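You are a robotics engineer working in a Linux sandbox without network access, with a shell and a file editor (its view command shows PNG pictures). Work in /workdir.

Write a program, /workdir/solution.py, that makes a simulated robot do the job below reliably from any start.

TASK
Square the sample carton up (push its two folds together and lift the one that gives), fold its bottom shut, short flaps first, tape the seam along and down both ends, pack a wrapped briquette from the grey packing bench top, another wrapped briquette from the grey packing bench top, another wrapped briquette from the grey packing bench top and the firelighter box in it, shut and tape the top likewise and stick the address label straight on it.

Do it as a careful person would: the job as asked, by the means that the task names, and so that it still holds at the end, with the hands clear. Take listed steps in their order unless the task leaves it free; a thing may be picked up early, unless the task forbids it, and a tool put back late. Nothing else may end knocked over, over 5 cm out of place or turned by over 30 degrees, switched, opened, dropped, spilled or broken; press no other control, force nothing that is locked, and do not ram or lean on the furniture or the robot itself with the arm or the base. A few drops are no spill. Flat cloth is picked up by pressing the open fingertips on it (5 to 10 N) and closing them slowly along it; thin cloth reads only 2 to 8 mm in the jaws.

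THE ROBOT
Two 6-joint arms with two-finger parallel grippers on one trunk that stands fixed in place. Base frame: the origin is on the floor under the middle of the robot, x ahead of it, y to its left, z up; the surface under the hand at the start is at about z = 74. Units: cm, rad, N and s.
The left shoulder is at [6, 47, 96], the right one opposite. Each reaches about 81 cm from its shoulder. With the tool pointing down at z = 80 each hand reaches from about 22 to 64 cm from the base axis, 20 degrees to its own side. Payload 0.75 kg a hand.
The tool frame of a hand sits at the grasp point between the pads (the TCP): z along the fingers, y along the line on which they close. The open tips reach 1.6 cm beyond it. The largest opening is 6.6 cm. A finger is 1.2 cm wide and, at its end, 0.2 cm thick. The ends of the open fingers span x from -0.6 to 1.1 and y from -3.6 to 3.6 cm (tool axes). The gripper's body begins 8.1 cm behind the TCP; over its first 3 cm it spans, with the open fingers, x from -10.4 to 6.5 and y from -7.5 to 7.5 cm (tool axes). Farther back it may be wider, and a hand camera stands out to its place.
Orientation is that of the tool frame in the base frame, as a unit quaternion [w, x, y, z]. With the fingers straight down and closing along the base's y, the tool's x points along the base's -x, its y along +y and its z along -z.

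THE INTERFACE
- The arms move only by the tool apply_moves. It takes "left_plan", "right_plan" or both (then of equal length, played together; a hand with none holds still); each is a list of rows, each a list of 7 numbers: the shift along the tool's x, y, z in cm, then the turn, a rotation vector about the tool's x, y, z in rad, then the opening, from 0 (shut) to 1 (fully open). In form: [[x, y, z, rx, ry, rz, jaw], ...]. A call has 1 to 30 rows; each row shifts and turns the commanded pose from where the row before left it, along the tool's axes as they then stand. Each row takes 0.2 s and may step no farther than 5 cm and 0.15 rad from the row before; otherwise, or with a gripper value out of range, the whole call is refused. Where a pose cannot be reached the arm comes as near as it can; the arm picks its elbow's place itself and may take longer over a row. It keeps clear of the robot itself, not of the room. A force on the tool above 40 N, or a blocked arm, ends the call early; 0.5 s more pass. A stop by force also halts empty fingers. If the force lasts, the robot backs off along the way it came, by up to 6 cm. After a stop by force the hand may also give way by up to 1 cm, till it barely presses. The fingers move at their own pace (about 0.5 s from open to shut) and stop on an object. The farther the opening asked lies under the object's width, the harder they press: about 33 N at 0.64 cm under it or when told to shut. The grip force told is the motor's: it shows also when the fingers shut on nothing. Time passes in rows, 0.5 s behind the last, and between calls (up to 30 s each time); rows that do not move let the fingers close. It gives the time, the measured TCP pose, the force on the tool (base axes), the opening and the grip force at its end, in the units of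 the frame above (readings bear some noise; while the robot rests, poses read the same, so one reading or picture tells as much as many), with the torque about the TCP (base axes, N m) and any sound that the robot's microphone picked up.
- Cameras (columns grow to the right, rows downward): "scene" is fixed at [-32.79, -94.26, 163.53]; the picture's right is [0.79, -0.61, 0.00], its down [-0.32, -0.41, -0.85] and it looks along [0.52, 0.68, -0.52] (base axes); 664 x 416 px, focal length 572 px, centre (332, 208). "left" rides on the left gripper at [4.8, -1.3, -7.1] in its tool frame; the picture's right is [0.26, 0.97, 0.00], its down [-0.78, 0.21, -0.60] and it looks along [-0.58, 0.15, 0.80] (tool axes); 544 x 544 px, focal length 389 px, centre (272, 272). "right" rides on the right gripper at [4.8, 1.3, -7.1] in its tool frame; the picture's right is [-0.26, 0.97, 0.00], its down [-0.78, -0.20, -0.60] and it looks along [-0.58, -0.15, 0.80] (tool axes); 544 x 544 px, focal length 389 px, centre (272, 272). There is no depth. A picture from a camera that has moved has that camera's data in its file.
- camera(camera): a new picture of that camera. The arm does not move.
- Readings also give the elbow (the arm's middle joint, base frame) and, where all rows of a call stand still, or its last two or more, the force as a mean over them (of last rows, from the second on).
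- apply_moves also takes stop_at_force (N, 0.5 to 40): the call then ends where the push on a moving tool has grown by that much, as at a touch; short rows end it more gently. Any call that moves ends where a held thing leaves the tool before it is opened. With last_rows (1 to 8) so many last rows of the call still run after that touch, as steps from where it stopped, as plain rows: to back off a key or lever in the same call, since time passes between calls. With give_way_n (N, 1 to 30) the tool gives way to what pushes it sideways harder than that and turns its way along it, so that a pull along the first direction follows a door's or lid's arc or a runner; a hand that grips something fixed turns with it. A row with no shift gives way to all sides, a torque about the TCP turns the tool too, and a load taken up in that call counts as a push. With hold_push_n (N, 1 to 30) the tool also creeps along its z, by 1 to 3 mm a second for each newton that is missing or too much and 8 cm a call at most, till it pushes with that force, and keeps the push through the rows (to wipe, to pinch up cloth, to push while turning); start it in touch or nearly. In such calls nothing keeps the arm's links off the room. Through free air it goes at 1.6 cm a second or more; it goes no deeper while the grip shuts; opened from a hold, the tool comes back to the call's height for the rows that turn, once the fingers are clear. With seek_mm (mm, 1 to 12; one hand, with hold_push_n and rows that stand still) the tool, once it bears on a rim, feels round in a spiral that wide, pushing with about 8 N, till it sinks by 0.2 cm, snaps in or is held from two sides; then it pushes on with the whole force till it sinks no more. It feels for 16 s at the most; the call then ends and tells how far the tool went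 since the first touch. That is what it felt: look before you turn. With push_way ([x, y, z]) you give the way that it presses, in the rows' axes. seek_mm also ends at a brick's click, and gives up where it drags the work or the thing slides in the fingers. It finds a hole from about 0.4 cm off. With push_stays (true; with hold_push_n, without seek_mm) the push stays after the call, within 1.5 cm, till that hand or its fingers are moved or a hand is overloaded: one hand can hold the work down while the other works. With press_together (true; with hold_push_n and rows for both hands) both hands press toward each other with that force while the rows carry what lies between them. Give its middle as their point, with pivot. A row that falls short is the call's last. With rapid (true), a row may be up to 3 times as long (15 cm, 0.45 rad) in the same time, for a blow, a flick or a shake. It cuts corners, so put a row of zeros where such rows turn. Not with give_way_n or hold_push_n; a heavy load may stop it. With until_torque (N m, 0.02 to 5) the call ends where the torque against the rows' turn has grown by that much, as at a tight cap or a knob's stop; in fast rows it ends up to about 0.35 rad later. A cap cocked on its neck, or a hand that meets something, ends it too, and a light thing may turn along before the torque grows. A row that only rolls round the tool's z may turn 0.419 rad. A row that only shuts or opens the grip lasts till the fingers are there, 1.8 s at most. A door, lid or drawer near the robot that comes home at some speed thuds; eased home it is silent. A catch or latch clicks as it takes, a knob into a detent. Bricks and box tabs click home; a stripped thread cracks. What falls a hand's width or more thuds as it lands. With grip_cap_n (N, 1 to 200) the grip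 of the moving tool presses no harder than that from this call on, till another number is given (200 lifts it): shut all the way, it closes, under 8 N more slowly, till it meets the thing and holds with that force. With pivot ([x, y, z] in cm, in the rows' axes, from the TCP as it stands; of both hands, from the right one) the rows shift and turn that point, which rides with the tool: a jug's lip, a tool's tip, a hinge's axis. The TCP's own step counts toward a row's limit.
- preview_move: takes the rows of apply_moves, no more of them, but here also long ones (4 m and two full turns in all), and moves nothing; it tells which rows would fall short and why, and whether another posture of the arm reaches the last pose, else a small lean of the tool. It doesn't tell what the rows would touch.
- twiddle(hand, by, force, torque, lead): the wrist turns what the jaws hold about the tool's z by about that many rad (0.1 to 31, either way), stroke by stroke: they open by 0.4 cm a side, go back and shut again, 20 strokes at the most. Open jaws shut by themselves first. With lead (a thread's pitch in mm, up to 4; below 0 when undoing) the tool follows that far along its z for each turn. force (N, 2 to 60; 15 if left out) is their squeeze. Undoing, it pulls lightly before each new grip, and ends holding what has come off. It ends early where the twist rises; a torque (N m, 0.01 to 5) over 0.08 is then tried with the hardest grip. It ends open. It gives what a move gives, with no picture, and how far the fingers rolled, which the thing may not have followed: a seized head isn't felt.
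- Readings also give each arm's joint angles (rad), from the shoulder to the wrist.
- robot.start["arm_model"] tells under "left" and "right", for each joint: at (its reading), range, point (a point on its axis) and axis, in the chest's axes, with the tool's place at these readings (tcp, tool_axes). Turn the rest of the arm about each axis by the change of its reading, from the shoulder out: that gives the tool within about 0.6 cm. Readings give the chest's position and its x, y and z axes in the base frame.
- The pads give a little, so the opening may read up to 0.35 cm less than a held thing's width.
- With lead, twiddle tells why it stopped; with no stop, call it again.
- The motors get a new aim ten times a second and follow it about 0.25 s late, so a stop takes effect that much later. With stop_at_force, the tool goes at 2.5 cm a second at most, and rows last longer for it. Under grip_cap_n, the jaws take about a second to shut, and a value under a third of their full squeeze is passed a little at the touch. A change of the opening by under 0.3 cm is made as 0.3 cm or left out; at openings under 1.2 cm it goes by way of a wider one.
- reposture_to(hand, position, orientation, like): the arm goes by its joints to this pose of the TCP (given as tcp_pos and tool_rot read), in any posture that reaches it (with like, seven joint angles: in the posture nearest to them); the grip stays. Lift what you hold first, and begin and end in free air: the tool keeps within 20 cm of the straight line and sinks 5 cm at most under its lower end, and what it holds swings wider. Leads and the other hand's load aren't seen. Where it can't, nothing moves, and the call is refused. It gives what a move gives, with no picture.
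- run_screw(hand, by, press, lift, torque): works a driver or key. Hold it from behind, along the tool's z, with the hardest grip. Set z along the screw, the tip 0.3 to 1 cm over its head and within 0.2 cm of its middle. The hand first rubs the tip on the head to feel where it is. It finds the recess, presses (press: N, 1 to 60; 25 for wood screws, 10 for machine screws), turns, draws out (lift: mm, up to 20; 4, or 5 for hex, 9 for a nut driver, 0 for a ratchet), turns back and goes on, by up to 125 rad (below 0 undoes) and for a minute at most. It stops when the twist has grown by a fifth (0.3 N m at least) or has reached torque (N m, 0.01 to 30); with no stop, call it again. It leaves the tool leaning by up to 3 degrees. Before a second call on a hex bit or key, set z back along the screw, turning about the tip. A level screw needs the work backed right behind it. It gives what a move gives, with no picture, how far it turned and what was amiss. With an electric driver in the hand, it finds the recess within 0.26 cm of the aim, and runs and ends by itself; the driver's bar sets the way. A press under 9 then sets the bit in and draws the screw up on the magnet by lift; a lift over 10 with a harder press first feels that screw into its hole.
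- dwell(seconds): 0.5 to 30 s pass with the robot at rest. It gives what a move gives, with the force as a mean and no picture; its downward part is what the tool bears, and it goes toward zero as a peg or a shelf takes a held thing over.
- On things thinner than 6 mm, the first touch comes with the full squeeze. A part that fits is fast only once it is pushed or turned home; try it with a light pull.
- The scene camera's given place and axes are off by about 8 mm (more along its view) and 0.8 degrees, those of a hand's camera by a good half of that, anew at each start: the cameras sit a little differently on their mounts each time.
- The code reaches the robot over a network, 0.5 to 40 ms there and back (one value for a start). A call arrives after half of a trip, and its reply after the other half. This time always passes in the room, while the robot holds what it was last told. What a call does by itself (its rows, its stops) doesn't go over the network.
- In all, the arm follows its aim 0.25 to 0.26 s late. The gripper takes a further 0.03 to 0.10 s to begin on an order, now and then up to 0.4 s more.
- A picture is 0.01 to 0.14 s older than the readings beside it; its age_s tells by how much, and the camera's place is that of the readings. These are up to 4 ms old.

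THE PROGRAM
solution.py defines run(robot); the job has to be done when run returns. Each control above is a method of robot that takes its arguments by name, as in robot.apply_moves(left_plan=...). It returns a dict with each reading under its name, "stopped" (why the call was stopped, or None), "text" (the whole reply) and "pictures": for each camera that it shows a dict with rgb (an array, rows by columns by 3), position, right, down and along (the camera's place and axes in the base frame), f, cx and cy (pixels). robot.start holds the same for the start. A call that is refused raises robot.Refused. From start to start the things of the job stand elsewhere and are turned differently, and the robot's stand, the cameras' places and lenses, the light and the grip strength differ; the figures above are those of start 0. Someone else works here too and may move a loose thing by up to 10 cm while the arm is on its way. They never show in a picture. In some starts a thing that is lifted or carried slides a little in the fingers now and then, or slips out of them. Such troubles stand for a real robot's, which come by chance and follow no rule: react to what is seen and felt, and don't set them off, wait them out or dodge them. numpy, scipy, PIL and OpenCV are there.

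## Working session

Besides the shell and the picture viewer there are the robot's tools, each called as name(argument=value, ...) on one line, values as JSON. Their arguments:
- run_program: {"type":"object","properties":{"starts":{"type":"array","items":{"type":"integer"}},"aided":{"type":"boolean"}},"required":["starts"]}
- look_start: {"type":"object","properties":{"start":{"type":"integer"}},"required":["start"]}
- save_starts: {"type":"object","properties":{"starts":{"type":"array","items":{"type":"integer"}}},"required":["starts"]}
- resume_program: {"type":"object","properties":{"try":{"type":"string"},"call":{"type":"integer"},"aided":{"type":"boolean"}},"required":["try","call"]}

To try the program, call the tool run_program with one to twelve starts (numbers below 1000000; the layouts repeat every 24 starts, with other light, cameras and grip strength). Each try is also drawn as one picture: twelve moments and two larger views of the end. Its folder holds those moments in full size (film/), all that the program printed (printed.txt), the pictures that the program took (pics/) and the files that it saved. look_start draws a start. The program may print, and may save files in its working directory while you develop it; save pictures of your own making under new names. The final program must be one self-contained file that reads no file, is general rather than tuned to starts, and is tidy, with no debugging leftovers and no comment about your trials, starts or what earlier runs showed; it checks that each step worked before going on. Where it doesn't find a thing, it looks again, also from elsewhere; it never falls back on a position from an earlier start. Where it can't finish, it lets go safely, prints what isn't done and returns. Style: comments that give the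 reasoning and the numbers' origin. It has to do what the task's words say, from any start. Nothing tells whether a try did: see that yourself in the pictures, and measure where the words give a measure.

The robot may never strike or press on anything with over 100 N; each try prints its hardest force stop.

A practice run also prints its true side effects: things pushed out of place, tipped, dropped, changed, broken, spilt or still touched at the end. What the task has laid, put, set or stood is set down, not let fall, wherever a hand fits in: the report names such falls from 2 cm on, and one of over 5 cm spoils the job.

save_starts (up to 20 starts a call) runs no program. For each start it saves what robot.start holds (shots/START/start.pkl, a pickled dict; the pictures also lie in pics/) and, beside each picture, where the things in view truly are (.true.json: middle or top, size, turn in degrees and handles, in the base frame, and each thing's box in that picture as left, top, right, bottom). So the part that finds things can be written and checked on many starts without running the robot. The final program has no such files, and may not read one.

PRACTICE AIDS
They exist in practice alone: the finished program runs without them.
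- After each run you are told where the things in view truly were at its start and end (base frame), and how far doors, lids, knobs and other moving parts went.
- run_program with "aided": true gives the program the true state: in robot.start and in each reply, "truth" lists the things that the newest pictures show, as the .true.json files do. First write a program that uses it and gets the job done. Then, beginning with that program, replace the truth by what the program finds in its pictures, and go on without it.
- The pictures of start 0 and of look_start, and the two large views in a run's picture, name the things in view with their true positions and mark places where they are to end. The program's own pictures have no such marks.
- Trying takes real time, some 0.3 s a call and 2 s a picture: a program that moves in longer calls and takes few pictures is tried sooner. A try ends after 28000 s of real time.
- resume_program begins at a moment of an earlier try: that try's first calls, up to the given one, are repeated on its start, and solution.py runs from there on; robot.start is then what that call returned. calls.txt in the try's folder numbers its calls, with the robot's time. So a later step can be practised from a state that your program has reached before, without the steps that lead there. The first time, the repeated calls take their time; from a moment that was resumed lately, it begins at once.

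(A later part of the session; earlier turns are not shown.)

```bash
cd /workdir && cat src2/j_job.py
```

```text
# ----------------------------------------------------------------------------------------------
# The job, step by step. Each step begins from what is seen, so that it can be tried again.
# ----------------------------------------------------------------------------------------------

def apart(a, b):
    """How far two poses of the carton are apart: the shift plus the swing of its ends."""
    return norm((a.p - b.p)[:2]) + 15 * norm(a.x - b.x)


def sliding(start, goal, count=9):
    """Poses along the carton's straight way over the bench."""
    turn = bearing(goal.x) - bearing(start.x)
    return [Pose(start.p + t * (goal.p - start.p), about(Z, t * turn) @ start.R)
            for t in np.linspace(0, 1, count)]


ATTEMPTS = 5
SQUARING_LEANS = [(left, right) for right in (12, 20, 28, 40) for left in (23, 12)]


class Job(Handler):
    def __init__(self, robot):
        super().__init__(robot)
        self.spot = None  # where the carton stands to be folded, taped and packed
        self.gun_home = None
        self.packed = []

    # -- making room

    def standing(self, up, spot=None):
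        """The carton's pose at the work spot. Bottom up, it stands on its open top flaps."""
        spot = spot or self.spot
        return Pose(spot.p + (LID if up == TOP else LONG_HINGE + FLAP) * Z, axes(up * Z, x=spot.x))

    def choose_spot(self):
        """The work spot. At its best the seam points at the right shoulder, since that arm is stiff
        only lengthwise."""
        best, fixed = flat((37, 19), 63), self.boxes("carton", "robot", *GOODS)
        swing = vec(*itertools.product(range(-12, 13, 2), range(-14, 15, 2), (3, 7)))

        def worth(spot):
            plate = (spot @ (-28, 4.5, 0))[0] - PLATE  # where the gun's roll comes at the near end
            reach = [most - norm((spot.p - self.arms[hand].shoulder)[:2])  # for folding the flaps
                     for hand, most in zip(HANDS, (44.5, 78.5))]
            return min(plate, *reach, box_distance(spot @ swing, fixed).min(), 3) - .02 * apart(spot, best)

        self.spot = max((flat((x, y), degrees) for x in range(max(34, int(self.front) + 10), 42)
                         for y in range(10, 29) for degrees in range(63, 73, 3)), key=worth)

    def slides(self, start, goal, ignore=GOODS):
        """Whether the flat carton's way is free. It passes under the robot's plate."""
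        points = vec(*itertools.product(np.linspace(-18.5, 18.5, 11), [0], np.linspace(-12.7, 12.7, 9)))
        room = box_distance(np.array([pose @ points for pose in sliding(start, goal)]),
                            self.boxes("carton", "robot", *ignore)).min(1)
        return room.min() > min(room[0] - .1, 1)

    def squaring_room(self, pose, beat):
        carton = self.carton.at(pose)
        room = box_distance(carton.skewed(90).points(), self.boxes("carton", *GOODS)).min() - .7
        if room > beat:
            most, leans = self.roomiest(SQUARING_LEANS, functools.partial(squaring_ways, carton), 1,
                                        beat, touch=("bench",), ignore=("carton", *GOODS))
            room = min(room, most, 0 if leans in SQUARING_LEANS[-2:] else 9)  # those are a last resort
        return room

    def squaring_route(self):
        """Poses from where the flat carton lies to the nearest place where it can be squared."""
        now = self.carton.pose
        # From these bearings both hands can take it on from there.
        most = self.squaring_room(now, -1) if 58 < bearing(now.x) < 98 else -1
        most, best = most + .9, [now] if most > -.4 else None
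        places = [flat_carton(x, y, degrees).pose for x in range(33, 40) for y in range(12, 35, 2)
                  for degrees in (67, 74, 81, 88) if x > self.front + 8]
        # It may first be slid without turning: off what is in its way, into the right hand's reach.
        vias = [via for via in [now] + [Pose((x, y, now.p[2]), now.R) for x in range(29, 45, 3)
                                        for y in range(14, 41, 3)]
                if norm((via @ (-15, 0, -10) - self.arms["right"].shoulder)[:2]) < 69]
        for place in sorted(places, key=lambda place: apart(place, now)):
            room = self.squaring_room(place, most) if most < 1.3 else most
            for via in sorted(vias * int(room > most), key=lambda v: 2 * apart(v, now) + apart(v, place)):
                if self.slides(via, place) and self.slides(now, via):
                    most, best = room + .2, [now, place] if apart(via, now) < 1.5 else [now, via, place]
                    break
        return best

    def clear(self, keep_out):
        """Move the goods out of the given boxes."""
        for name in sorted(GOODS, key=lambda name: self.things[name].p[1]):
            spheres = KINDS[name].spheres
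            if (box_distance(self.things[name] @ spheres[:, :3], keep_out) < spheres[:, 3]).any():
                self.see(name, self.nearer_hand(name))
                self.shift(name, self.places(name, self.things[name].p, keep_out))

    def drag(self, goal):
        """Slide the flat carton under the fingertips, as far as they get in one go.

        Turning it takes both hands, far apart.
        """
        now = self.carton.pose

        def way(hand, along, across, degrees, roll):
            spot = along * self.arms[hand].side, .9, across
            points = [pose @ spot for pose in sliding(now, goal, 5)]
            how = bearing(points[2] - self.arms[hand].shoulder), degrees, roll
            pull = 3 * unit(points[-1] - points[0])  # against the bench's friction
            return [poke(points[0] + 4 * Z, *how), poke(points[0], *how), poke(points[0], *how, -8 * Z),
                    *[poke(p, *how, pull - 8 * Z) for p in points], poke(points[-1], *how, -8 * Z),
                    poke(points[-1], *how), poke(points[-1] + 4 * Z, *how)]

        def options(*alongs):
            return itertools.product(alongs, (0, -5, 5, -10, 10), (10, 25, 40), (0, 90, -90))

        try:
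            if norm(goal.x - now.x) > .05:
                hows = self.choose_pair("turn the carton", options(15), way, .7, poke=("carton", "bench"))
                ways = {hand: way(hand, *hows[hand]) for hand in HANDS}
            else:
                ways = self.plan("slide the carton", options(0, 5), lambda *how: {"left": way("left", *how)},
                                 .7, poke=("carton", "bench"))
        except Trouble:
            if apart(now, goal) < 5:
                raise
            return self.drag(sliding(now, goal)[5])
        self.begin(ways)
        self.note_carton(*map(self.carton.at, sliding(goal, now, 4)))
        self.go(step=.7, **{hand: way[1:] for hand, way in ways.items()})

    def make_room(self):
        self.gun_home = self.gun_home or self.things["tape gun"]
        self.choose_spot()
        for _ in range(6):
            self.see_carton()
            route = self.squaring_route()
            if not route and norm(self.things["tape gun"].p - self.gun_home.p) < 4:
                self.pick_gun()  # it goes back to its own place after its first use
                self.put("left", self.gun_home + 8 * Y)
                route = self.squaring_route()
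            if not route:
                raise Trouble("there is no place to square the carton")
            swept = sum(map(sliding, route, route[1:]), route)
            self.clear([block(pose, (-20, -1, -14), (20, 9, 14)) for pose in swept]
                       + [block(route[-1], (-24, -1, -6), (0, 9, 6)),  # for the right fingers
                          block(self.spot, (-14, -15, 0), (14, 15, 9)),
                          block(self.spot, (-19, -5, 0), (19, 5, 9)),  # for the cameras, as it is turned
                          block(self.gun_home, (-9, -9, -3), (25, 11, 3))])
            if len(route) == 1:
                return
            self.drag(route[1])
        raise Trouble("the flat carton does not slide to its place")

    # -- the carton

    def square(self):
        self.see_carton()
        if self.carton.skew < 80:
            before = self.carton
            ways = self.plan("square the carton", SQUARING_LEANS, functools.partial(squaring_ways, before),
                             1, -.6, touch=("bench",), ignore=("carton",))
            self.begin(ways)
            self.note_carton(*[before.skewed(skew) for skew in (88, 60, 30, 2)])
            self.go(step=.8, rest=15, **{hand: way[1:-5] for hand, way in ways.items()})
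            self.go(step=.8, **{hand: way[-5:] for hand, way in ways.items()})
            self.see_carton()
        if self.carton.skew < 80:
            raise Trouble("the carton does not stay square")

    def turning_ways(self, carton, up):
        if carton.up == up:
            degrees, options = 0, [(90 - 90 * up + askew, slope, slope) for askew in (0, 30, -30, 55, -55)
                                   for slope in (30, 20, 45)]
        elif carton.up:
            degrees, options = -180, itertools.product((20, 0, 45, -20), (-40, -25), (40, 28, 50))
        else:  # fingertips that stand askew to the creases keep the open tube from racking
            degrees, options = 90, itertools.product((-45, -60, -120, -90), (35, 20, 50), (20, 5, -20))
        way = functools.partial(turning_way, carton, self.standing(up), degrees)
        both = self.choose_pair("turn the carton over", options, way, need=-.5, ignore=("carton",))
        return {hand: way(hand, *both[hand]) for hand in HANDS}

    def stand(self, up):
        """See that the carton stands at the work spot with this end up."""
        self.see_carton()
        if self.carton.up != up or apart(self.carton.pose, self.spot) > 3:
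            self.recover()
            ways = self.turning_ways(self.carton, up)
            self.begin(ways)
            self.note_carton(self.carton.at(self.standing(up)), self.carton)
            self.go(step=1, **{hand: way[1:] for hand, way in ways.items()})
            self.see_carton()
        if self.carton.up != up or apart(self.carton.pose, self.spot) > 5:
            raise Trouble("the carton does not stand where it was set")

    def bend(self, flaps, degrees):
        """Note the angle that some upper flaps should now have."""
        carton = copy.deepcopy(self.carton)
        carton.flaps[carton.up][list(flaps)] = degrees
        self.note_carton(carton)

    def fold_short(self, end):
        """Fold the short flaps in and crease them: if they spring back to under 79 degrees, their
        sides bar the long flaps. Only a bend to 135 degrees, held for a while, or more does that."""
        def way(hand, *how):
            return short_flap_way(self.carton, 1 if hand == "left" else 3, *how)

        self.stand(end)
        options = itertools.product((125, 117, 109, 102), (135, -135, 110, -110))
        hows = self.choose_pair("fold the short flaps", options, way, 1, -1, ignore=("carton",))
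        self.follow({hand: way(hand, *hows[hand]) for hand in HANDS}, step=.7)
        self.bend((1, 3), 54)
        self.see_carton()
        if min(self.carton.flaps[end][1::2]) < 30:
            raise Trouble("a short flap has stayed up")
        for i in (1, 3):
            self.crease(i)

    def crease(self, i):
        # The empty carton's flaps are pinched right against their walls. Over the goods they dip
        # only so far, and are held there instead.
        empty = self.carton.up == BOTTOM
        stages = [(.5, 7, OPEN), (.5, 3.5, OPEN), (1.5, 1.5, OPEN)]
        stages += ([(1.5, -3.8, OPEN), (.8, -3.8, 3), (.15, -3.8, 0)] if empty else
                   [(1.5, -2, OPEN), (-.2, -3.7, OPEN)])
        ways = self.plan("crease a flap", [(1,), (-1,)],
                         lambda way_round: {"left": crease_way(self.carton, i, way_round, stages)},
                         need=-.5, ignore=("carton",))
        self.follow(ways, step=.7, rest=4)
        for seconds in (1,) if empty else (20, 20):
            self.wait(seconds)
        self.go(step=.7, left=ways["left"][-2:0:-1] + ways["left"][1::-1])
        self.bend([i], 84)

    def long_flaps(self):
        """The numbers of the long flaps: the one toward the robot, then the far one."""
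        return (2, 0) if self.carton.pose.y @ self.carton.lid.y > 0 else (0, 2)

    def backing(self, i):
        """The right hand's way that sets its fingertips against a long wall."""
        wall, lid = self.carton.flap(self.carton.up, i, 0), self.carton.lid

        def ways(along, depth, turn, degrees, roll):
            toward = bearing(lid.x) + turn * np.sign(wall.y @ lid.y)
            return {"right": [poke(wall @ (0, -.8 - out, -depth) + along * lid.x, toward, degrees, roll,
                                   force * wall.y) for out, force in ((1.8, 0), (0, .1))]}

        options = itertools.product((-5.5, -7.5, -9.3), (2, 1), (35, 50, 25, 15), (55, 70, 45, 35), (90, -90))
        return self.plan("back the carton", options, ways, .1, -1, poke=("carton",))["right"]

    def holding_down(self, i):
        """The right hand's way that presses the empty carton on the bench by an upright long flap."""
        return self.plan("hold the carton down", itertools.product((42, 47, 52, 58), (5.8, 6.3), (0, 180)),
                         lambda *how: {"right": pinch_way(self.carton, i, *how)},
                         .5, -1, touch=("carton",))["right"]

    def swing_long(self, i, goal, seconds, steady):
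        """The left hand swings a long flap to `goal` degrees, the right going the way `steady` first.

        The crease takes 6 to 9 N, under which the arms give way by centimetres. So the force is
        sent along with each aim, and corrected by how far the hand lags.
        """
        carton, way, across = self.carton, np.sign(goal), self.carton.lid.y
        options = itertools.product((0, 20, -20, 35, -35, 50, -50), (0, 180))
        how = self.choose("fold a long flap", options,
                          lambda *how: {"left": hook_way(carton, i, goal, *how), "right": steady[-1]},
                          .7, -1.5, touch=("carton",))
        whole = hook_way(carton, i, goal, *how)
        self.follow({"right": steady}, step=.7)
        self.follow({"left": whole[:3]})
        self.bend([i], .58 * goal)
        aim, extra, more, done, first = whole[2], np.zeros(3), 0, 0, carton.flaps[carton.up][i]
        count = math.ceil(abs(goal - first) / 8)
        for _ in range(2 * count + 4):
            done += norm(self.lag("left")) < 1.1
            if done > count + 1:
                self.wait(seconds)
                break
            extra += self.needed_force("left", 15) - aim.push[:3]
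            aim = hook(carton, i, way, np.interp(done, (0, count), (first, goal)), *how, min(4 * done, 7))
            aim.push[:3] += extra
            # Held down, the carton gets most of the counterforce from the bench.
            more = np.clip(more + .7 * self.lag("right") @ across, -4, 4)
            counter = (more - (.9 if way > 0 else .3) * aim.push[:3] @ across) * across
            self.go(step=.7, left=aim, right=Aim(steady[-1].pose, 0, steady[-1].push[:3] + counter))
        self.go(step=.7, left=whole[-1], right=steady[-1])
        self.go(step=.7, right=steady[::-1])

    def fold_long(self, end):
        """Held flat for 25 s, a long flap springs back only to 52 degrees. From 45 degrees on, one
        open hand can press both down."""
        self.stand(end)
        near, far = self.long_flaps()
        for i, steady in ((far, self.holding_down), (near, self.backing)):
            if self.carton.flaps[end][i] < 44:
                self.swing_long(i, 92, 25, steady(2 - i))
                self.see_carton()
            if self.carton.flaps[end][i] < 44:
                raise Trouble("a long flap has not folded")

    def open_top(self):
        """The gripper fits into the carton only with its mount out over a long wall."""
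        self.stand(TOP)
        far = self.long_flaps()[1]
        self.swing_long(far, -75, 3, self.holding_down(2 - far))
        self.see_carton()
        if self.carton.flaps[TOP][far] > -28:
            raise Trouble("the far flap has not opened out")

    # -- taping

    def hold_seam(self):
        """Press both long flaps down with the right hand's open fingers, near its end of the seam."""
        lid = self.carton.lid

        def ways(degrees):
            return {"right": [Aim(placed(lean(lid.x, degrees), HEEL, lid @ (-8, 0, up)), gap, -force * Z)
                              for up, gap, force in ((9, OPEN, 0), (3, OPEN, 5), (0, 4.6, 10), (0, 4.6, 17))]}

        self.follow(self.plan("hold the flaps", [(48,), (52,)], ways, ignore=("carton",)), step=.7)
        self.bend((0, 2), 90)
        if norm(self.lag("right")) > 2:
            raise Trouble("the flaps do not go down")

    def hold_side(self):
        """Press the carton on the bench beside the gun's lane, so that the roller cannot push it."""
        lid = self.carton.lid

        def ways(along, turn, degrees, roll):
            return {"right": [poke(lid @ (along, -6.2, up), bearing(lid.x) + turn, degrees, roll, -force * Z)
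                              for up, force in ((3.5, 0), (.5, 0), (.5, 19))]}

        options = itertools.product((-4, -6, -8), (55, 45, 38, 32), (40, 50, 57), (0, 25, -25))
        with self.keeping_out(block(lid, (-24, -3.5, -6), (20, 3.5, 32))):
            chosen = self.plan("hold the carton", options, ways, .6, -1, touch=("carton",))
        self.follow(chosen, step=.7)

    def gun_hold(self, pose):
        """The hold on the gun, off by the few degrees that keep the wrist's roll from its ends."""
        turn, = self.choose("grasp the tape gun", [(0,), (4,), (-4,), (8,), (-8,)],
                            lambda turn: {"left": grasp_way(pose, twisted(GUN_HOLD, turn))},
                            .8, ignore=("tape gun",), touch=("bench",))
        return twisted(GUN_HOLD, turn)

    def pick_gun(self):
        self.see("tape gun", "left")
        self.pick("left", "tape gun", self.gun_hold(self.things["tape gun"]))
        self.held["left"] = "tape gun", self.gun_hold(self.gun_home), self.gun_home

    def take_gun(self, legs):
        """Hold the gun over the seam. Gives its pose in the hand, as the other hand's camera sees it."""
        if "left" not in self.held:
            self.pick_gun()
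        lid, in_hand = self.carton.lid, GUN_HOLD.pose.inv()
        self.begin({"left": gun_way(lid, in_hand, sum(legs, READY) + AWAY)})
        self.go(left=gun_way(lid, in_hand, READY))
        view = self.look("right", lid @ (10, 0, 16), lid @ (-26, -3, 17))
        self.check_hold("left")
        view.mask(load=False)
        in_hand = fit_held_gun(view, self.where("left"), in_hand)
        self.burden("left", "tape gun", Aim(in_hand.inv()))
        return in_hand

    def roll_tape(self, in_hand, legs):
        lid, pressing = self.carton.lid, ()

        def roll(*track, rest=0):
            self.go(step=.7, rest=rest, left=gun_way(lid, in_hand, track))
            self.check_hold("left")

        for leg in legs:
            roll(*pressing, *leg, rest=2)
            # The hand's lag tells where the card really is, and 1 cm makes 4 N.
            pressing, normal = leg[-1:], lid.x if leg[-1][1] else Z
            lid = lid - normal * np.clip(self.lag("left") @ normal, -.8, .8)
        roll((END, -4, *pressing[0][2:]))
        # Pressing on the wall twists the gun between the pads: the roller drops by 11 times what
        # they part. Too low, the tape roll would meet the carton's edge before the blade cuts.
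        up = min(TAIL + self.lag("left")[2] + 11 * (self.opening("left") - TAPE_GUN.width), -4)
        roll((END, up, *pressing[0][2:]))
        # Tilting the gun back brings its blade onto the tape, at about 42 degrees.
        for tilt in range(53, 30, -3):
            roll((END, up, tilt, -3, 0))
            if "snap" in self.heard:
                break
        roll(*AWAY, rest=3)
        self.go(step=1, right=[self.aim("right"), self.aim("right") + 6 * Z])

    def tack(self, end):
        """One hand cannot hold the flaps shut and keep out of the gun's lane as well. So a first
        piece of tape, over the seam's far half, holds them for the long one."""
        self.stand(end)
        in_hand = self.take_gun(TACK)
        self.hold_seam()
        self.roll_tape(in_hand, TACK)
        self.see_carton()
        if min(self.carton.flaps[end][::2]) < 80:
            raise Trouble("the tape does not hold the flaps")

    def tape(self, end):
        self.stand(end)
        in_hand = self.take_gun(STRIP)
        self.hold_side()
        self.roll_tape(in_hand, STRIP)
        self.put("left", self.gun_home)
        self.note_carton(self.carton)
        views, lid = self.see_carton(), self.carton.lid
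        for aside in (0, 6, None):  # a finger may hide an end
            if taped(views, lid):
                return
            if aside is not None:
                views += [self.look(hand, lid @ (14 * side, aside, -7), lid @ (25 * side, 7 * side, 15))
                          for hand, side in zip(HANDS, (1, -1))]
        raise Trouble("the tape is not all along the seam and down both ends")

    # -- packing

    def pack(self, n):
        """Only the left hand reaches into the carton; the right lays out for it what is too far."""
        waiting = [name for name in (GOODS[:3] if n < 3 else GOODS) if name not in self.packed]
        name = max(waiting, key=lambda name: self.things[name].p[1] if name in self.things else -99)
        self.stand(TOP)
        for fallen in waiting:  # what slipped from the hand over the carton has landed in it
            if fallen in self.things and (abs(self.carton.lid.inv() @ self.things[fallen].p) < (10, 6, 11)).all():
                self.note(fallen, None)
                return self.packed.append(fallen)
        ways = functools.partial(packing_ways, self.carton.lid, n)
        # Inside the carton the gripper's mount has to lean out over a long wall.
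        rooms = [self.roomiest([(hold, 90), (hold, -90)], ways, 1, -.3, poke=("bench", "carton"))
                 for hold in all_holds(name, ((20, 3), (15, 2.5), (20, 2.5), (15, 2)), [0])]
        options = [option for _, option in sorted(rooms, key=lambda found: -found[0]) if option]

        def first_fit(pose):
            return next((option for option in options if self.fits("left", name, pose, option[0])), None)

        self.see(name, self.nearer_hand(name))
        if not first_fit(self.things[name]):
            self.shift(name, (place for place in self.places(name, vec(29, 0, 0), [])
                                         if first_fit(place - .7 * Y) and first_fit(place + .7 * Y)))
            self.see(name, "left")
        if not first_fit(self.things[name]):
            raise Trouble(f"the left hand cannot take the {name}")
        hold, way_round = first_fit(self.things[name])
        way = ways(hold, way_round)["left"]
        self.pick("left", name, hold)
        self.follow({"left": way}, step=1, turn=.05, rest=3)
        self.check_hold("left")
        self.let_go("left", .8)
        self.packed.append(name)
        self.go(step=1, left=[way[-1].pose.back(4), way[0].pose])
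        self.note_carton(self.carton)

    # -- the label

    def labelling_ways(self):
        """A hand, and its ways to peel the label off and to lay it on; None if there is no room."""
        label, lid = self.things["label"], self.carton.lid
        for swing, hand, way_round in itertools.product((0, 20, -20, 35, -35), HANDS[::-1], (-1, 1)):
            peeling = peeling_way(label, way_round, swing)
            if self.rate({hand: peeling}, touch=("label",))[0] > .3:
                # The leaflet shows it lengthwise on one long flap; this keeps 1 cm to the edge.
                for turn, across in itertools.product((0, 180), (3, -3)):
                    laying = laying_way(lid @ flat((0, across), turn, 0), way_round, swing)
                    if self.rate({hand: laying}, touch=("carton",))[0] > .2:
                        return hand, peeling, laying
        return None

    def push_aside(self):
        """Push the shut carton along its seam till it no longer stands before the label."""
        carton, lid = self.carton, self.carton.lid
        for off in range(6, 21, 2):
            self.note_carton(carton.moved((off - 1) * lid.x, 0))
            if self.labelling_ways():
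                break
        self.note_carton(carton)

        def ways(hand, degrees):
            return {hand: [Aim(placed(lean(lid.x, degrees), TOE, lid @ (on - LENGTH / 2, 0, up)), OPEN)
                           for on, up in ((-2.5, 2), (-2.5, -5), (off, -5), (off - 3, -5), (off - 3, 2))]}

        pushing = self.plan("push the carton aside", itertools.product(HANDS, (25, 40)), ways, .5,
                            ignore=("carton",))
        self.begin(pushing)
        self.note_carton(carton.moved(off * lid.x, 0), carton)
        self.go(step=.7, **{hand: way[1:] for hand, way in pushing.items()})
        self.see_carton()

    def label(self):
        self.see_carton()
        self.see("label", self.nearer_hand("label"))
        if not self.labelling_ways():
            self.push_aside()
        if not self.labelling_ways():
            raise Trouble("there is no room to take the label")
        hand, way, laying = self.labelling_ways()
        self.begin({hand: way})
        self.go(step=.7, rest=2, **{hand: way[1]})
        self.grip(hand, 0)
        self.go(step=.5, **{hand: way[2:]})
        self.burden(hand, "label", Aim(self.things["label"].inv() @ way[1].pose))
        self.begin({hand: laying})
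        self.go(step=.5, rest=2, **{hand: laying[1:-3]})
        self.burden(hand)
        self.go(rest=3, **{hand: laying[-3]})
        self.go(step=.5, **{hand: laying[-2:]})

    def press_label(self):
        lid = self.carton.lid
        view = self.look("left", lid.p, lid @ (0, 8, 25))
        label = STUCK_LABEL.find([view], norm((MAP - lid.p)[..., :2]) < 8)
        if label is None:
            raise Trouble("the label is not to be seen on the carton")

        def ways(turn):
            return {"left": [Aim(placed(lean(turn * label.x, 0), BALL, label @ (along, 0, up)), gap, -force * Z)
                             for along, gap in ((0, 0), (0, 5.4), (2.3, 2), (4.6, 5.4), (-2.3, 2), (-4.6, 5.4))
                             for up, force in ((2.5, 0), (.5, 0), (.5, 12), (.5, 12), (.5, 12), (.5, 0), (2.5, 0))]}

        self.follow(self.plan("press the label on", [(1,), (-1,)], ways, touch=("carton",)), step=.7)

    # -- the whole

    def steps(self):
        def shut(end, name):
            return [(f"fold the {name}'s short flaps", self.fold_short, end),
                    (f"fold the {name}'s long flaps", self.fold_long, end),
                    (f"tack the {name} shut", self.tack, end), (f"tape the {name}", self.tape, end)]

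        return [("find the things", self.survey), ("make room", self.make_room),
                ("square the carton", self.square), *shut(BOTTOM, "bottom"),
                ("turn the carton over and open its top", self.open_top),
                *[(f"pack the {name}", self.pack, n) for n, name in enumerate(GOODS)],
                *shut(TOP, "top"), ("lay the label on", self.label), ("press it on", self.press_label)]

    def finish(self):
        self.recover()
        for hand in HANDS:
            self.park(hand)

    def attempt(self, what, step, *args):
        for _ in range(ATTEMPTS):
            try:
                step(*args)
                return True
            except (Trouble, self.robot.Refused) as trouble:
                print(f"Trying to {what}: {trouble}.")
                with contextlib.suppress(Trouble, self.robot.Refused):
                    self.recover()
        return False


def run(robot):
    job = Job(robot)
    steps = job.steps()
    while steps and job.attempt(*steps[0]):
        del steps[0]
    job.attempt("get the hands clear", job.finish)
    print("Not done: " + "; ".join(step[0] for step in steps) + "." if steps else "The carton is ready.")
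```

```bash
cd /workdir && cat src2/g_look.py src2/i_hand.py src2/z_dev.py exp/dv.py
```

```text
# ----------------------------------------------------------------------------------------------
# Looking for the things
# ----------------------------------------------------------------------------------------------

def camera_pose(picture):
    return Pose(picture["position"], axes(picture["along"], x=picture["right"]))


class Looker(Mover):
    def __init__(self, robot):
        super().__init__(robot)
        self.things = {}  # the poses of the loose things on the bench
        self.front = self.usable = None  # the bench's front edge, and its free part on the map
        self.carton = None
        self.carton_was = []  # what else the carton may be like, if the last move of it failed

    def shoot(self, hand):
        arm, other = self.arms[hand], OTHER[hand]
        picture = self.robot.camera(camera=hand)["pictures"][hand]
        # The picture's own pose is newer than the last move's readings.
        read = camera_pose(picture) @ arm.mount.inv()
        q = Arm(hand).solve(read.p[None], read.R[None], self.joints(hand)[3])[0]
        return View(picture, arm, q, self.opening(hand), self.hull(other, self.joints(other)))

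    def viewpoint(self, hand, at, eye, roll):
        """The open hand's pose that shows `at` above the picture's middle, clear of the fingers."""
        arm = self.arms[hand]
        sight = axes(arm.camera.z - .2 * arm.camera.y, x=X)
        R = axes(at - eye, x=unit(arm.shoulder - eye) - Z) @ about(Z, roll) @ sight.T
        return {hand: [Aim(placed(R, arm.camera.p, eye), OPEN)]}

    def look(self, hand, at, eye):
        """A picture of a place from `eye`, or from as near to that as there is room."""
        easy = vec(28, 25 * self.arms[hand].side, 114)

        def way(part, roll):
            return self.viewpoint(hand, at, eye + part * (easy - eye), roll)

        options = itertools.product((0, .15, .3, .5, .75, 1), (0, 35, -35, 70, -70))
        self.begin(way(*self.choose("look", options, way, enough=2.5)))
        self.wait(.5)
        return self.shoot(hand)

    def overview(self, x=37):
        """Pictures of the whole bench from above."""
        return [self.look(hand, vec(x, y, BENCH), vec(x - 9, eye, 115))
                for hand, y, eye in (("left", 62, 53), ("left", 34, 35), ("left", 8, 14),
                                     ("right", 0, -7), ("right", -20, -24), ("right", -40, -41))]

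    def circle(self, hand, at):
        """Pictures of a place from seven postures that differ as much as the room allows."""
        postures, chosen, views = [], [self.arms[hand].q], []
        self.park(OTHER[hand])
        for eye in self.random.uniform((19, -30, 98), (55, 60, 122), (600, 3)):
            if 27 < norm(eye - at) < 55 and unit(eye - at)[2] > .5:
                room, paths = self.rate(self.viewpoint(hand, at, eye, self.random.uniform(-150, 150)), 3)
                postures += list(paths[hand]) if room > 3 else []
        for _ in range(min(7, len(postures))):
            apart = norm((np.array(postures)[:, None] - chosen) * vec(2, 2, 2, 1, 1.5, .6))
            chosen.append(postures[apart.min(1).argmax()])
        del chosen[0]
        while chosen:
            with contextlib.suppress(Trouble):  # one posture less does no harm
                self.travel(hand, chosen.pop(norm(chosen - self.arms[hand].q).argmin()))
                self.wait(.5)
                views.append(self.shoot(hand))
        return views

    def survey(self):
        """Calibrate the arms on the flat carton, and find everything."""
        # Till more is known, keep above all that may stand on the bench and before the leaflet.
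        self.world["room"] = [block(Pose(), (x, y, 0), (150, 150, z)) for x, y, z in
                              ((0, -150, 88), (56, -150, 102), (75, -150, 200), (-50, 68, 200))]
        for hand in HANDS:
            if self.arms[hand].mount is None:
                mount = self.where(hand).inv() @ camera_pose(self.robot.start["pictures"][hand])
                self.arms[hand].mount = self.arms[hand].camera = mount
        for hand in HANDS:
            self.settle(hand)
        self.park("right")
        views = self.overview(37 + self.random.uniform(-2, 2))
        for arm in self.arms.values():  # the bench makes up the bluer half of these pictures
            tones = np.hstack([view.tones()[:2, view.free > 0] for view in views if view.arm is arm])
            arm.cast = np.median(tones[:, tones[0] < np.median(tones[0])], axis=1)
        guess = find_flat_carton(views)
        for hand in HANDS[::-1]:
            views += self.circle(hand, vec(guess[0], guess[1], BENCH))
        self.note_carton(calibrate(list(self.arms.values()), views, guess))
        self.front, self.usable, fixed = find_room(views)
        self.world.update(fixed)
        for name in KINDS:
            self.note(name, KINDS[name].find(views, self.free_cells(name)))
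        for name in KINDS:
            if name not in self.things:
                self.seek(name)

    def note(self, name, pose):
        """Record where a thing lies on the bench, or with None that it is not there."""
        self.things.pop(name, None)
        self.world.pop(name, None)
        if pose is not None:
            self.things[name], self.world[name] = pose, KINDS[name].blocks(pose)

    def note_carton(self, carton, *instead):
        self.carton, self.carton_was, self.world["carton"] = carton, list(instead), carton.panels()

    def boxes(self, *but):
        return [box for name, boxes in self.world.items() if name not in ("bench", *but) for box in boxes]

    def free_cells(self, name, distance=1.5):
        return self.usable & away_from(self.boxes(name), distance)

    def seek(self, name):
        """Look for a thing all over the bench, then from other places."""
        for x in (40, 32):
            self.note(name, KINDS[name].find(self.overview(x), self.free_cells(name)))
            if name in self.things:
                return
        raise Trouble(f"the {name} is not to be seen")

    def see(self, name, hand):
        """Look at a thing again: it may have rolled, or someone may have moved it."""
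        for height, radius in ((27, 13), (41, 24)) if name in self.things else ():
            p = self.things[name].p
            view = self.look(hand, p, p + height * Z + 8 * unit(self.arms[hand].shoulder - p))
            pose = KINDS[name].find([view], self.free_cells(name) & (norm((MAP - p)[..., :2]) < radius))
            if pose is not None:
                return self.note(name, pose)
        return self.seek(name)

    def see_carton(self):
        """Look at the carton from both ends, and from higher up if it is not as expected."""
        lid, views, guesses = self.carton.lid, [], [self.carton] + self.carton_was
        busy = [hand for hand, arm in self.arms.items() if len(arm.load) or arm.push.any()]

        def refit(guess):
            return fit_carton(views, swing_flaps(views, fit_carton(views, guess)[0]))

        for eyes in (((-28, -6, 17), (24, 11, 19)), ((-26, 4, 30), (8, 14, 34))):
            views += [self.look(hand, self.carton.pose.p, lid @ eye + 12 * (self.carton.skew < 9) * Z)
                      for hand, eye in zip(HANDS[::-1], eyes) if hand not in busy]
            for view in views:  # the wooden bench has the colour of card
                view.leave_out_right_of(MAP[self.usable, 1].min())
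            fits = [refit(guess) for guess in guesses]
            if max(share for _, share in fits) < .7:
                fits += [refit(place_carton(views, guess)) for guess in guesses]
            carton, share = max(fits, key=lambda found: found[1])
            if share > (.7 if len(views) < 3 else .5):
                self.note_carton(carton)
                return views
        raise Trouble("the carton is not to be made out")


# ----------------------------------------------------------------------------------------------
# Picking things up and setting them down
# ----------------------------------------------------------------------------------------------

def holds(degrees, along, roll, gap):
    """Aims on a briquette or the box, both ways round: leaning along it, off its middle, rolled."""
    return [Aim(Pose(R=about(X, roll)) @ Pose((side * along, 0, .7), lean(side * X, degrees)), gap)
            for side in (1, -1)]


def all_holds(name, leans, rolls):
    """Where the fully open jaws have no room, 1.4 cm more than the thing's width must do."""
    return [hold for gap in (OPEN, KINDS[name].width + 1.4) for roll in rolls for grasp in leans
            for hold in holds(*grasp, roll, gap)]


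def twisted(hold, degrees):
    return Aim(hold.pose @ Pose(R=about(Z, degrees)), hold.gap)


def grasp_way(pose, hold):
    return [Aim((pose @ hold.pose).back(off), hold.gap) for off in (7, 0)]


class Handler(Looker):
    def __init__(self, robot):
        super().__init__(robot)
        self.held = {}  # for each hand that holds a thing: its name, the hold, where it came from

    def burden(self, hand, name=None, hold=None):
        """Count a thing in with a hand's hull, or with no name take it off."""
        spheres = np.zeros((0, 4)) if name is None else KINDS[name].spheres
        centres = (hold.pose if hold else Pose()).inv() @ spheres[:, :3]
        self.arms[hand].load = np.column_stack([centres, spheres[:, 3]])

    def fits(self, hand, name, pose, hold, room=.4):
        """Whether the hand has room to take a thing at this pose, or to let go of it."""
        ways = {hand: grasp_way(pose, hold)}
        return self.rate(ways, room, ignore=(name,), poke=("bench",))[0] > room

    def check_hold(self, hand):
        name = self.held[hand][0]
        width = KINDS[name].width  # a box that has fallen on its side is 2.9 cm wide
        if not min(width, 2.9) - .7 < self.opening(hand) < width + .7:
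            raise Trouble(f"the {name} is not in the hand")

    def pick(self, hand, name, hold):
        kind, pose = KINDS[name], self.things[name]
        self.begin({hand: grasp_way(pose, hold)})
        self.wait(.5)
        now, share = kind.refine([self.shoot(hand)], pose.p, bearing(pose.x))
        if share < .3 or norm(now.p - pose.p) > 1.5:
            raise Trouble(f"the {name} is no longer where it was")
        self.go(step=1.5, rest=2, **{hand: now @ hold.pose})
        self.held[hand] = name, hold, now
        self.grip(hand, 0)
        self.check_hold(hand)
        self.note(name, None)
        self.burden(hand, name, hold)
        self.go(step=1, **{hand: self.aim(hand).back(7)})
        self.check_hold(hand)

    def let_go(self, hand, spare):
        """Open by just so much, lest a finger push the thing or its neighbours."""
        name = self.held.pop(hand)[0]
        self.burden(hand)
        self.grip(hand, min(KINDS[name].width + spare, OPEN))

    def put(self, hand, pose):
        name, hold, _ = self.held[hand]
        self.follow({hand: grasp_way(pose + .1 * Z, Aim(hold.pose))}, step=1.2, rest=2)
        self.check_hold(hand)
        self.let_go(hand, 1.4)
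        self.note(name, pose)
        self.go(**{hand: self.aim(hand).back(7)})

    def places(self, name, near, keep_out):
        """Free places for a thing, the nearest first, well inside the bench since it may roll."""
        free = self.usable & (MAP[..., 0] > self.front + 2.5) & away_from(self.boxes(name) + keep_out, 4.6)
        cells = MAP[::3, ::3][(free & (MAP[..., 0] > self.front + 6))[::3, ::3]]
        for p in cells[np.argsort(norm(cells - near * vec(1, 1, 0)))]:
            for degrees in (-30, 0, -60, 30):
                ends = np.int32((p + np.outer((-1, 1), 4 * heading(degrees)) - MAP[0, 0]) / CELL + .5)
                if (ends[:, :2] < free.shape).all() and free[ends[:, 0], ends[:, 1]].all():
                    yield flat(p, degrees, KINDS[name].z)

    def shift(self, name, places):
        """Move a thing to the first of the places at which one of the hands can set it down."""
        options = all_holds(name, ((0, 0), (15, 0), (30, 0), (15, -3), (15, 3)), (0, 10, -10, 20, -20, 30, -30))
        for room in (.5, .1, -.3):  # the hull is a little larger than the hand
            grasps = [(hand, hold) for hand in HANDS for hold in itertools.islice(
                (hold for hold in options if self.fits(hand, name, self.things[name], hold, room)), 6)]
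            if grasps:
                break
        for place in places if grasps else ():
            for (hand, hold), pose in itertools.product(grasps, (place, place @ Pose(R=about(Z, 180)))):
                if norm((pose.p - self.arms[hand].shoulder)[:2]) < 58 and self.fits(hand, name, pose, hold, room):
                    self.pick(hand, name, hold)
                    return self.put(hand, pose)
        raise Trouble(f"there is no room to move the {name}")

    def nearer_hand(self, name):
        return "left" if name in self.things and self.things[name].p[1] > 0 else "right"

    def recover(self):
        """After trouble: stop pressing, put back what is held, and get the hands clear."""
        for hand in HANDS:
            self.settle(hand)
        for hand, (name, hold, origin) in list(self.held.items()):
            try:
                self.check_hold(hand)
            except Trouble:  # it will be looked for under the hand
                self.let_go(hand, OPEN)
                lost = self.where(hand) @ hold.pose.inv()
                self.note(name, flat(lost.p, bearing(lost.x), origin.p[2]))
            else:
                self.put(hand, origin)
        for hand in HANDS:
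            self.retreat(hand)


# ---- development hooks (never part of the final file)
import pickle, time, copy
np.set_printoptions(precision=2, suppress=True, linewidth=170)
import builtins,os
def print(*a,**k):
    if os.path.exists('/workdir/d2.py') and os.getcwd().startswith('/workdir') and 'runs' not in os.getcwd() and not LIVE: return builtins.print(*a,**k)
    with open('out.txt','a') as f: builtins.print(*a,file=f)
LIVE=[]
def plain(o):
    if isinstance(o,Pose): return ('Pose',o.p,o.R)
    if type(o).__name__ in globals() and hasattr(o,'__dict__') and type(o).__module__==Pose.__module__: return ('Obj',type(o).__name__,plain(o.__dict__))
    if isinstance(o,dict): return {k:plain(v) for k,v in o.items()}
    if isinstance(o,(list,tuple)): return type(o)(plain(v) for v in o)
    return copy.deepcopy(o)
def unplain(o):
    if isinstance(o,tuple) and len(o)==3 and isinstance(o[0],str):
        if o[0]=='Pose': return Pose(o[1],o[2])
        if o[0]=='Obj':
            x=object.__new__(globals()[o[1]]);x.__dict__.update(unplain(o[2]));return x
    if isinstance(o,dict): return {k:unplain(v) for k,v in o.items()}
    if isinstance(o,(list,tuple)): return type(o)(unplain(v) for v in o)
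    return o
class Spy:
    def __init__(s,robot):
        s._r=robot;s.start=robot.start;s.Refused=robot.Refused;s.n=0;s.log=[];s.pics=[];s.states={};s.job=None;s.truth={};s.verbose=True
        s.take(robot.start)
    def take(s,r):
        s.fresh={}
        for t in r.get('truth') or []: s.fresh.setdefault(t['name'].replace('sample carton ',''),t)
        s.truth.update(s.fresh)
    def __getattr__(s,name):
        def call(**kw):
            r=getattr(s._r,name)(**kw);s.n+=1;j=s.job
            s.states[s.n]=plain({k:v for k,v in j.__dict__.items() if k not in('robot','reply','views','shots')})
            if name=='camera':
                pic=dict(r['pictures'][kw['camera']]);s.take(r)
                pic.update(cam=kw['camera'],n=s.n,truth=r.get('truth'),read={k:v for k,v in j.reply.items() if k not in('pictures','truth','text','arm_model')});s.pics.append(pic)
            else:
                s.log.append((s.n,name,{k:v for k,v in r.items() if k not in('pictures','truth','text')}))
                extra={k:v for k,v in r.items() if not k.startswith(('left_','right_','chest')) and k not in('t','text','truth','pictures','stopped') and 'allow' not in k and 'stop' not in k}
                for h in HANDS:
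                    if h+'_plan' in kw and (s.verbose or r['stopped'] or extra):
                        a=j.arms[h];m=a.tool(np.delete(r[h+'_joint angles'],2));c=a.tool()
                        print(f'#{s.n} {h[0]}',c.p.round(1),'d',(m.p-c.p).round(1),'r%.1f'%np.degrees(norm(rotvec(m.R.T@c.R))),'F',np.round(r[h+'_ft_force']),'g',r[h+'_finger_gap'],(r['stopped'] or '')[:90],extra or '')
                if name=='reposture_to' and s.n>2: print(f'#{s.n} reposture',kw['hand'],np.array(j.reply[kw['hand']+'_joint angles'])-kw['like'])
            return r
        return call
def angles(j,*cams):
    s=j.robot;T={}
    for c in cams: s.camera(camera=c);T.update(s.fresh)
    if not cams: T=s.fresh
    s.last=T
    d={''.join(w[0] for w in k.split()[:2]):t['now'] for k,t in T.items() if 'now' in t}
    w=d.pop('bw',None);w=None if w is None else round(180-w,1);w=d.pop('lw',w);w=d.pop('rw',w)
    print('   #%d wall'%s.n,w,' '.join(f'{k}={v:.0f}' for k,v in sorted(d.items(),key=lambda kv:kv[0][::-1])),*[(t.get('centre',t.get('top')),t.get('yaw'),t.get('tilt')) for k,t in T.items() if k in('sample carton',)])
STATE=None
def run(robot):
    LIVE.append(1);spy=Spy(robot);j=spy.job=globals().get('Job',Mover)(spy)
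    try:
        if STATE:
            spy.n=STATE[0];j.__dict__.update(unplain(STATE[1]))
            for a in j.arms.values(): a.__dict__.setdefault('push',np.zeros(6))
            if 'left_tcp_pos' not in j.reply: j.reply=spy.dwell(seconds=.5)
        main(j)
    except BaseException:
        import traceback;print(traceback.format_exc());raise
    finally: pickle.dump(dict(log=spy.log,pics=spy.pics,states=spy.states),open('log.pkl','wb'))
def usecal(j,st=18):
    C={18:(([.12,.1,-.3,.07,.72,2.3],[.14,.03,-.18]),([.39,.06,.18,-1.08,-.07,1.4],[.13,-.1,-.18]))}[st]
    for h,c in zip(HANDS,C): j.arms[h].offset=np.radians(c[0]);j.arms[h].shift=vec(*c[1])
NAMES=('front','left','back','right')
def truecarton(T,old=None):
    sk=[T[k]['now'] if k!='back wall' else 180-T[k]['now'] for k in('left wall','right wall','back wall') if k in T]
    C=Carton(Pose(),np.mean(sk) if sk else old.skew if old else 90);A=[];B=[];DA=[];DB=[]
    for i,k in enumerate(NAMES):
        f=C.wall(i)[0];w=T.get(k+' wall' if i else 'sample carton')
        if w: A.append(f.p-.15*f.y);B.append(w['centre'])
        if w and i: DA.append(-Z);DB.append(w['axis'])
        for e,n in((BOTTOM,'bottom'),(TOP,'top')):
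            t=T.get(f'{k} {n} flap');C.flaps[e][i]=t['now'] if t else np.nan
            if t: g=C.flap(e,i);A+=[g.p-.15*f.y,g.p-.15*f.y+3.8*g.z];B+=[t['pivot'],t['centre']];DA.append(-g.x);DB.append(t['axis'])
    A=np.array(A);B=np.array(B,float)
    R=Rotation.align_vectors(np.vstack([B-B.mean(0),5*np.array(DB)]),np.vstack([A-A.mean(0),5*np.array(DA)]))[0].as_matrix()
    C.pose=Pose(B.mean(0)-R@A.mean(0),R);return C
def why(j,ways,touch=(),ignore=(),poke=()):
    rows=interpolate({h:j.aims(h,w) for h,w in ways.items()},2.5,.2);H={};out='';paths=j.rate(ways,99)[1]
    for h,(P,R,g,_) in rows.items():
        Q=paths[h];low=JOINT_LOW.copy();low[2]=ELBOW_OFFSET+.3;m=np.minimum(Q-low,JOINT_HIGH-Q);k=np.unravel_index(m.argmin(),m.shape)
        out+=f' {h[0]}/{len(Q)}:'+(f' joint{k[1]} r{k[0]} {20*m.min():.1f};' if m.min()<.05 else '')+(f' wrist {wrist_room(Q):.1f};' if wrist_room(Q)<1 else '');c,r=H[h]=j.hull(h,Q,g)
        for n,b in j.world.items():
            if n in ignore: continue
            d=box_distance(c,b)-r
            if n=='robot': d[:,:ARM]-=1.7
            if n in touch: d[:,:FINGERS]=99;d[:,FINGERS+len(BODY)+9:]=99
            if n in poke: d[:,[0,len(FINGER)]]=99
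            k=np.unravel_index(d.argmin(),d.shape)
            if d.min()<1: out+=f' {n} r{k[0]} s{k[1]} {d.min():.1f};'
    if len(H)==2:
        (c,r),(c2,r2)=H['left'],H['right'];d=norm(c[:,:,None]-c2[:,None])-r[:,None]-r2-1;k=np.unravel_index(d.argmin(),d.shape)
        if d.min()<1: out+=f' apart {[int(v) for v in k]} {d.min():.1f}'
    return out
ALLWHY=0
def reason(e):
    tb=e.__traceback__;o=' <'
    while tb:
        f=tb.tb_frame;o+=f' {f.f_code.co_name}';L=f.f_locals
        if f.f_code.co_name=='go' and 'Q' in L and 'cannot reach' in str(e):
            Q=L['Q'];low=JOINT_LOW.copy();low[2]=ELBOW_OFFSET+.1;m=np.minimum(Q-low,JOINT_HIGH-Q);k=np.unravel_index(m.argmin(),m.shape);o+=f' joint{k[1]}={Q[k]:.2f} r{k[0]}/{len(Q)}'
        if f.f_code.co_name=='roll': o+=str(L['track'][-1])
        tb=tb.tb_next
    return o+'>'
def fl(v): return '['+' '.join('%.0f'%x for x in v)+']'
def f1(v): return '['+' '.join('%.1f'%x for x in v)+']'
class Job(Job):
    k=0;loud=1
    def shoot(s,hand):
        v=super().shoot(hand);s.robot.acc={**s.robot.__dict__.get('acc',{}),**s.robot.fresh};return v
    def choose(s,what,options,make,*a,**kw):
        options=list(options);kinds={k:v for k,v in kw.items() if k in('touch','poke','ignore')};quiet=what=='look' or GOODS[0] in kw.get('ignore',())
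        try: o=super().choose(what,options,make,*a,**kw)
        except Trouble:
            if ALLWHY and what!='look':
                for o in options[:ALLWHY]: print('     ',[x for x in o if not isinstance(x,Aim)],why(s,make(*o),**kinds))
            if not quiet and options: o=max(options,key=lambda o:s.rate(make(*o),**kinds)[0]);print('  NO ROOM',what,[x for x in o if not isinstance(x,Aim)],why(s,make(*o),**kinds))
            raise
        r=0 if quiet else s.rate(make(*o),**kinds)[0]
        if not quiet and (s.loud>1 or s.loud and r<-.3): print('  ',what,[x for x in o if not isinstance(x,Aim)],'%.1f'%r,why(s,make(*o),**kinds))
        return o
    def attempt(s,what,step,*a):
        def wrapped(*a):
            try: return step(*a)
            except (Trouble,s.robot.Refused) as e: print('  !!',f'#{s.robot.n}',reason(e));raise
        return super().attempt(what,wrapped,*a)
    def see_carton(s):
        s.robot.acc={}
        try: return super().see_carton()
        finally:
            C=s.carton;t=''
            if any('flap' in k for k in s.robot.acc):
                T=truecarton(s.robot.acc,C);t='err '+f1([*(C.pose.p-T.pose.p),bearing(C.pose.x)-bearing(T.pose.x)])+' true %.0f '%T.skew+fl(T.flaps[C.up or 1])+(' TILT %.2f'%T.pose.z[2] if .02<abs(T.pose.z[2])<.999 else '')
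            if s.loud: print(f'  #{s.robot.n} carton',f1([*C.pose.p[:2],bearing(C.pose.x)]),'%.0f'%C.skew,fl(C.flaps[C.up or 1]),'sh %.2f'%LAST[0],t)
    def see(s,name,hand):
        super().see(name,hand);P=s.things[name];key={'tape gun':'red tape gun','label':'address label'}.get(name,name if 'box' in name else 'wrapped briquette')
        T=[t for t in (s.robot.pics[-1]['truth'] or []) if t['name']==key] if s.robot.pics else [];e=''
        if T: t=min(T,key=lambda t:norm(P.p-t['centre']));e='err '+f1([*(P.p-t.get('handles',[t['centre']])[0])[:2],(bearing(P.x)-t['yaw']+45)%90-45])
        if s.loud: print(f'  #{s.robot.n} {name}',f1([*P.p[:2],bearing(P.x)]),e)
LAST=[0]
_fc=fit_carton
def fit_carton(v,g):
    r=_fc(v,g);k=id(v[-1]);LAST[:]=[max(r[1],LAST[0]) if LAST[-1] is v[-1] else r[1],v[-1]];return r
_fg=fit_held_gun
def fit_held_gun(v,t,g):
    r=_fg(v,t,g);N=GUN_HOLD.pose.inv();print('   in hand',f1(r@GUN_ROLLER-N@GUN_ROLLER),f1(np.degrees(rotvec(r.R@N.R.T))));return r
UPTO=99;VERB=()
def main(j):
    S=j.steps()
    while j.k<min(len(S),UPTO):
        s=j.robot;s.verbose=j.k in VERB;s.states[s.n]=plain({k:v for k,v in j.__dict__.items() if k not in('robot','reply')})
        if j.loud: print(f'== {j.k} {S[j.k][0]} @{s.n} t={j.reply["t"]}')
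        if not j.attempt(*S[j.k]): print('GAVE UP');return
        j.k+=1
    j.attempt('finish',j.finish)
    print('END',j.robot.n,j.reply['t'])
def trace(j,lid,tag=''):
    s=j.robot;s.camera(camera='scene');T=s.fresh;o=f'#{s.n} {tag}'
    t=T.get('red tape gun')
    if t and 'left' in j.held:
        W=j.where('left');a,b=W.inv()@t['handles'][0],W.inv()@t['centre'];N=GUN_HOLD.pose.inv()
        R=Rotation.align_vectors([b-a],[N.R@vec(9.34,1.7,0)])[0].as_matrix();G=lid.inv()@W@Pose(a,R@N.R)
        o+=' roller '+f1(G@GUN_ROLLER-1.15*Z)+' tilt %.0f'%np.degrees(np.arctan2(-G.x[0],-G.x[2]))+' inh '+f1(np.degrees(rotvec(R)))
    if any('flap' in k for k in T):
        C=truecarton(T,j.carton);o+=' C '+f1([*(lid.inv()@C.lid.p),bearing(C.pose.x)-bearing(lid.x)])+fl(C.flaps[C.up or 1])
    print(o,'F',fl(np.array(j.reply['left_ft_force'])@lid.R),'g%.2f'%j.opening('left'),j.heard)
def traced(cls):
    class T(cls):
        def go(s,step=2.,turn=.1,rest=0,**w):
            if s.k in TRACE and list(w)==['left'] and 'left' in s.held and s.arms['right'].push.any() and isinstance(w['left'],list):
                heard='';lid=s.carton.lid
                for a in w['left']:
                    super().go(step,turn,rest,left=[a]);heard+=s.heard;G=lid.inv()@a.pose@s.held['left'][1].pose.inv()
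                    trace(s,lid,f1((G@GUN_ROLLER-1.15*Z)[::2])+fl((a.push[:3]@lid.R)[::2]))
                s.heard=heard
            else: super().go(step,turn,rest,**w)
    return T
TRACE=();Job=traced(Job)
```

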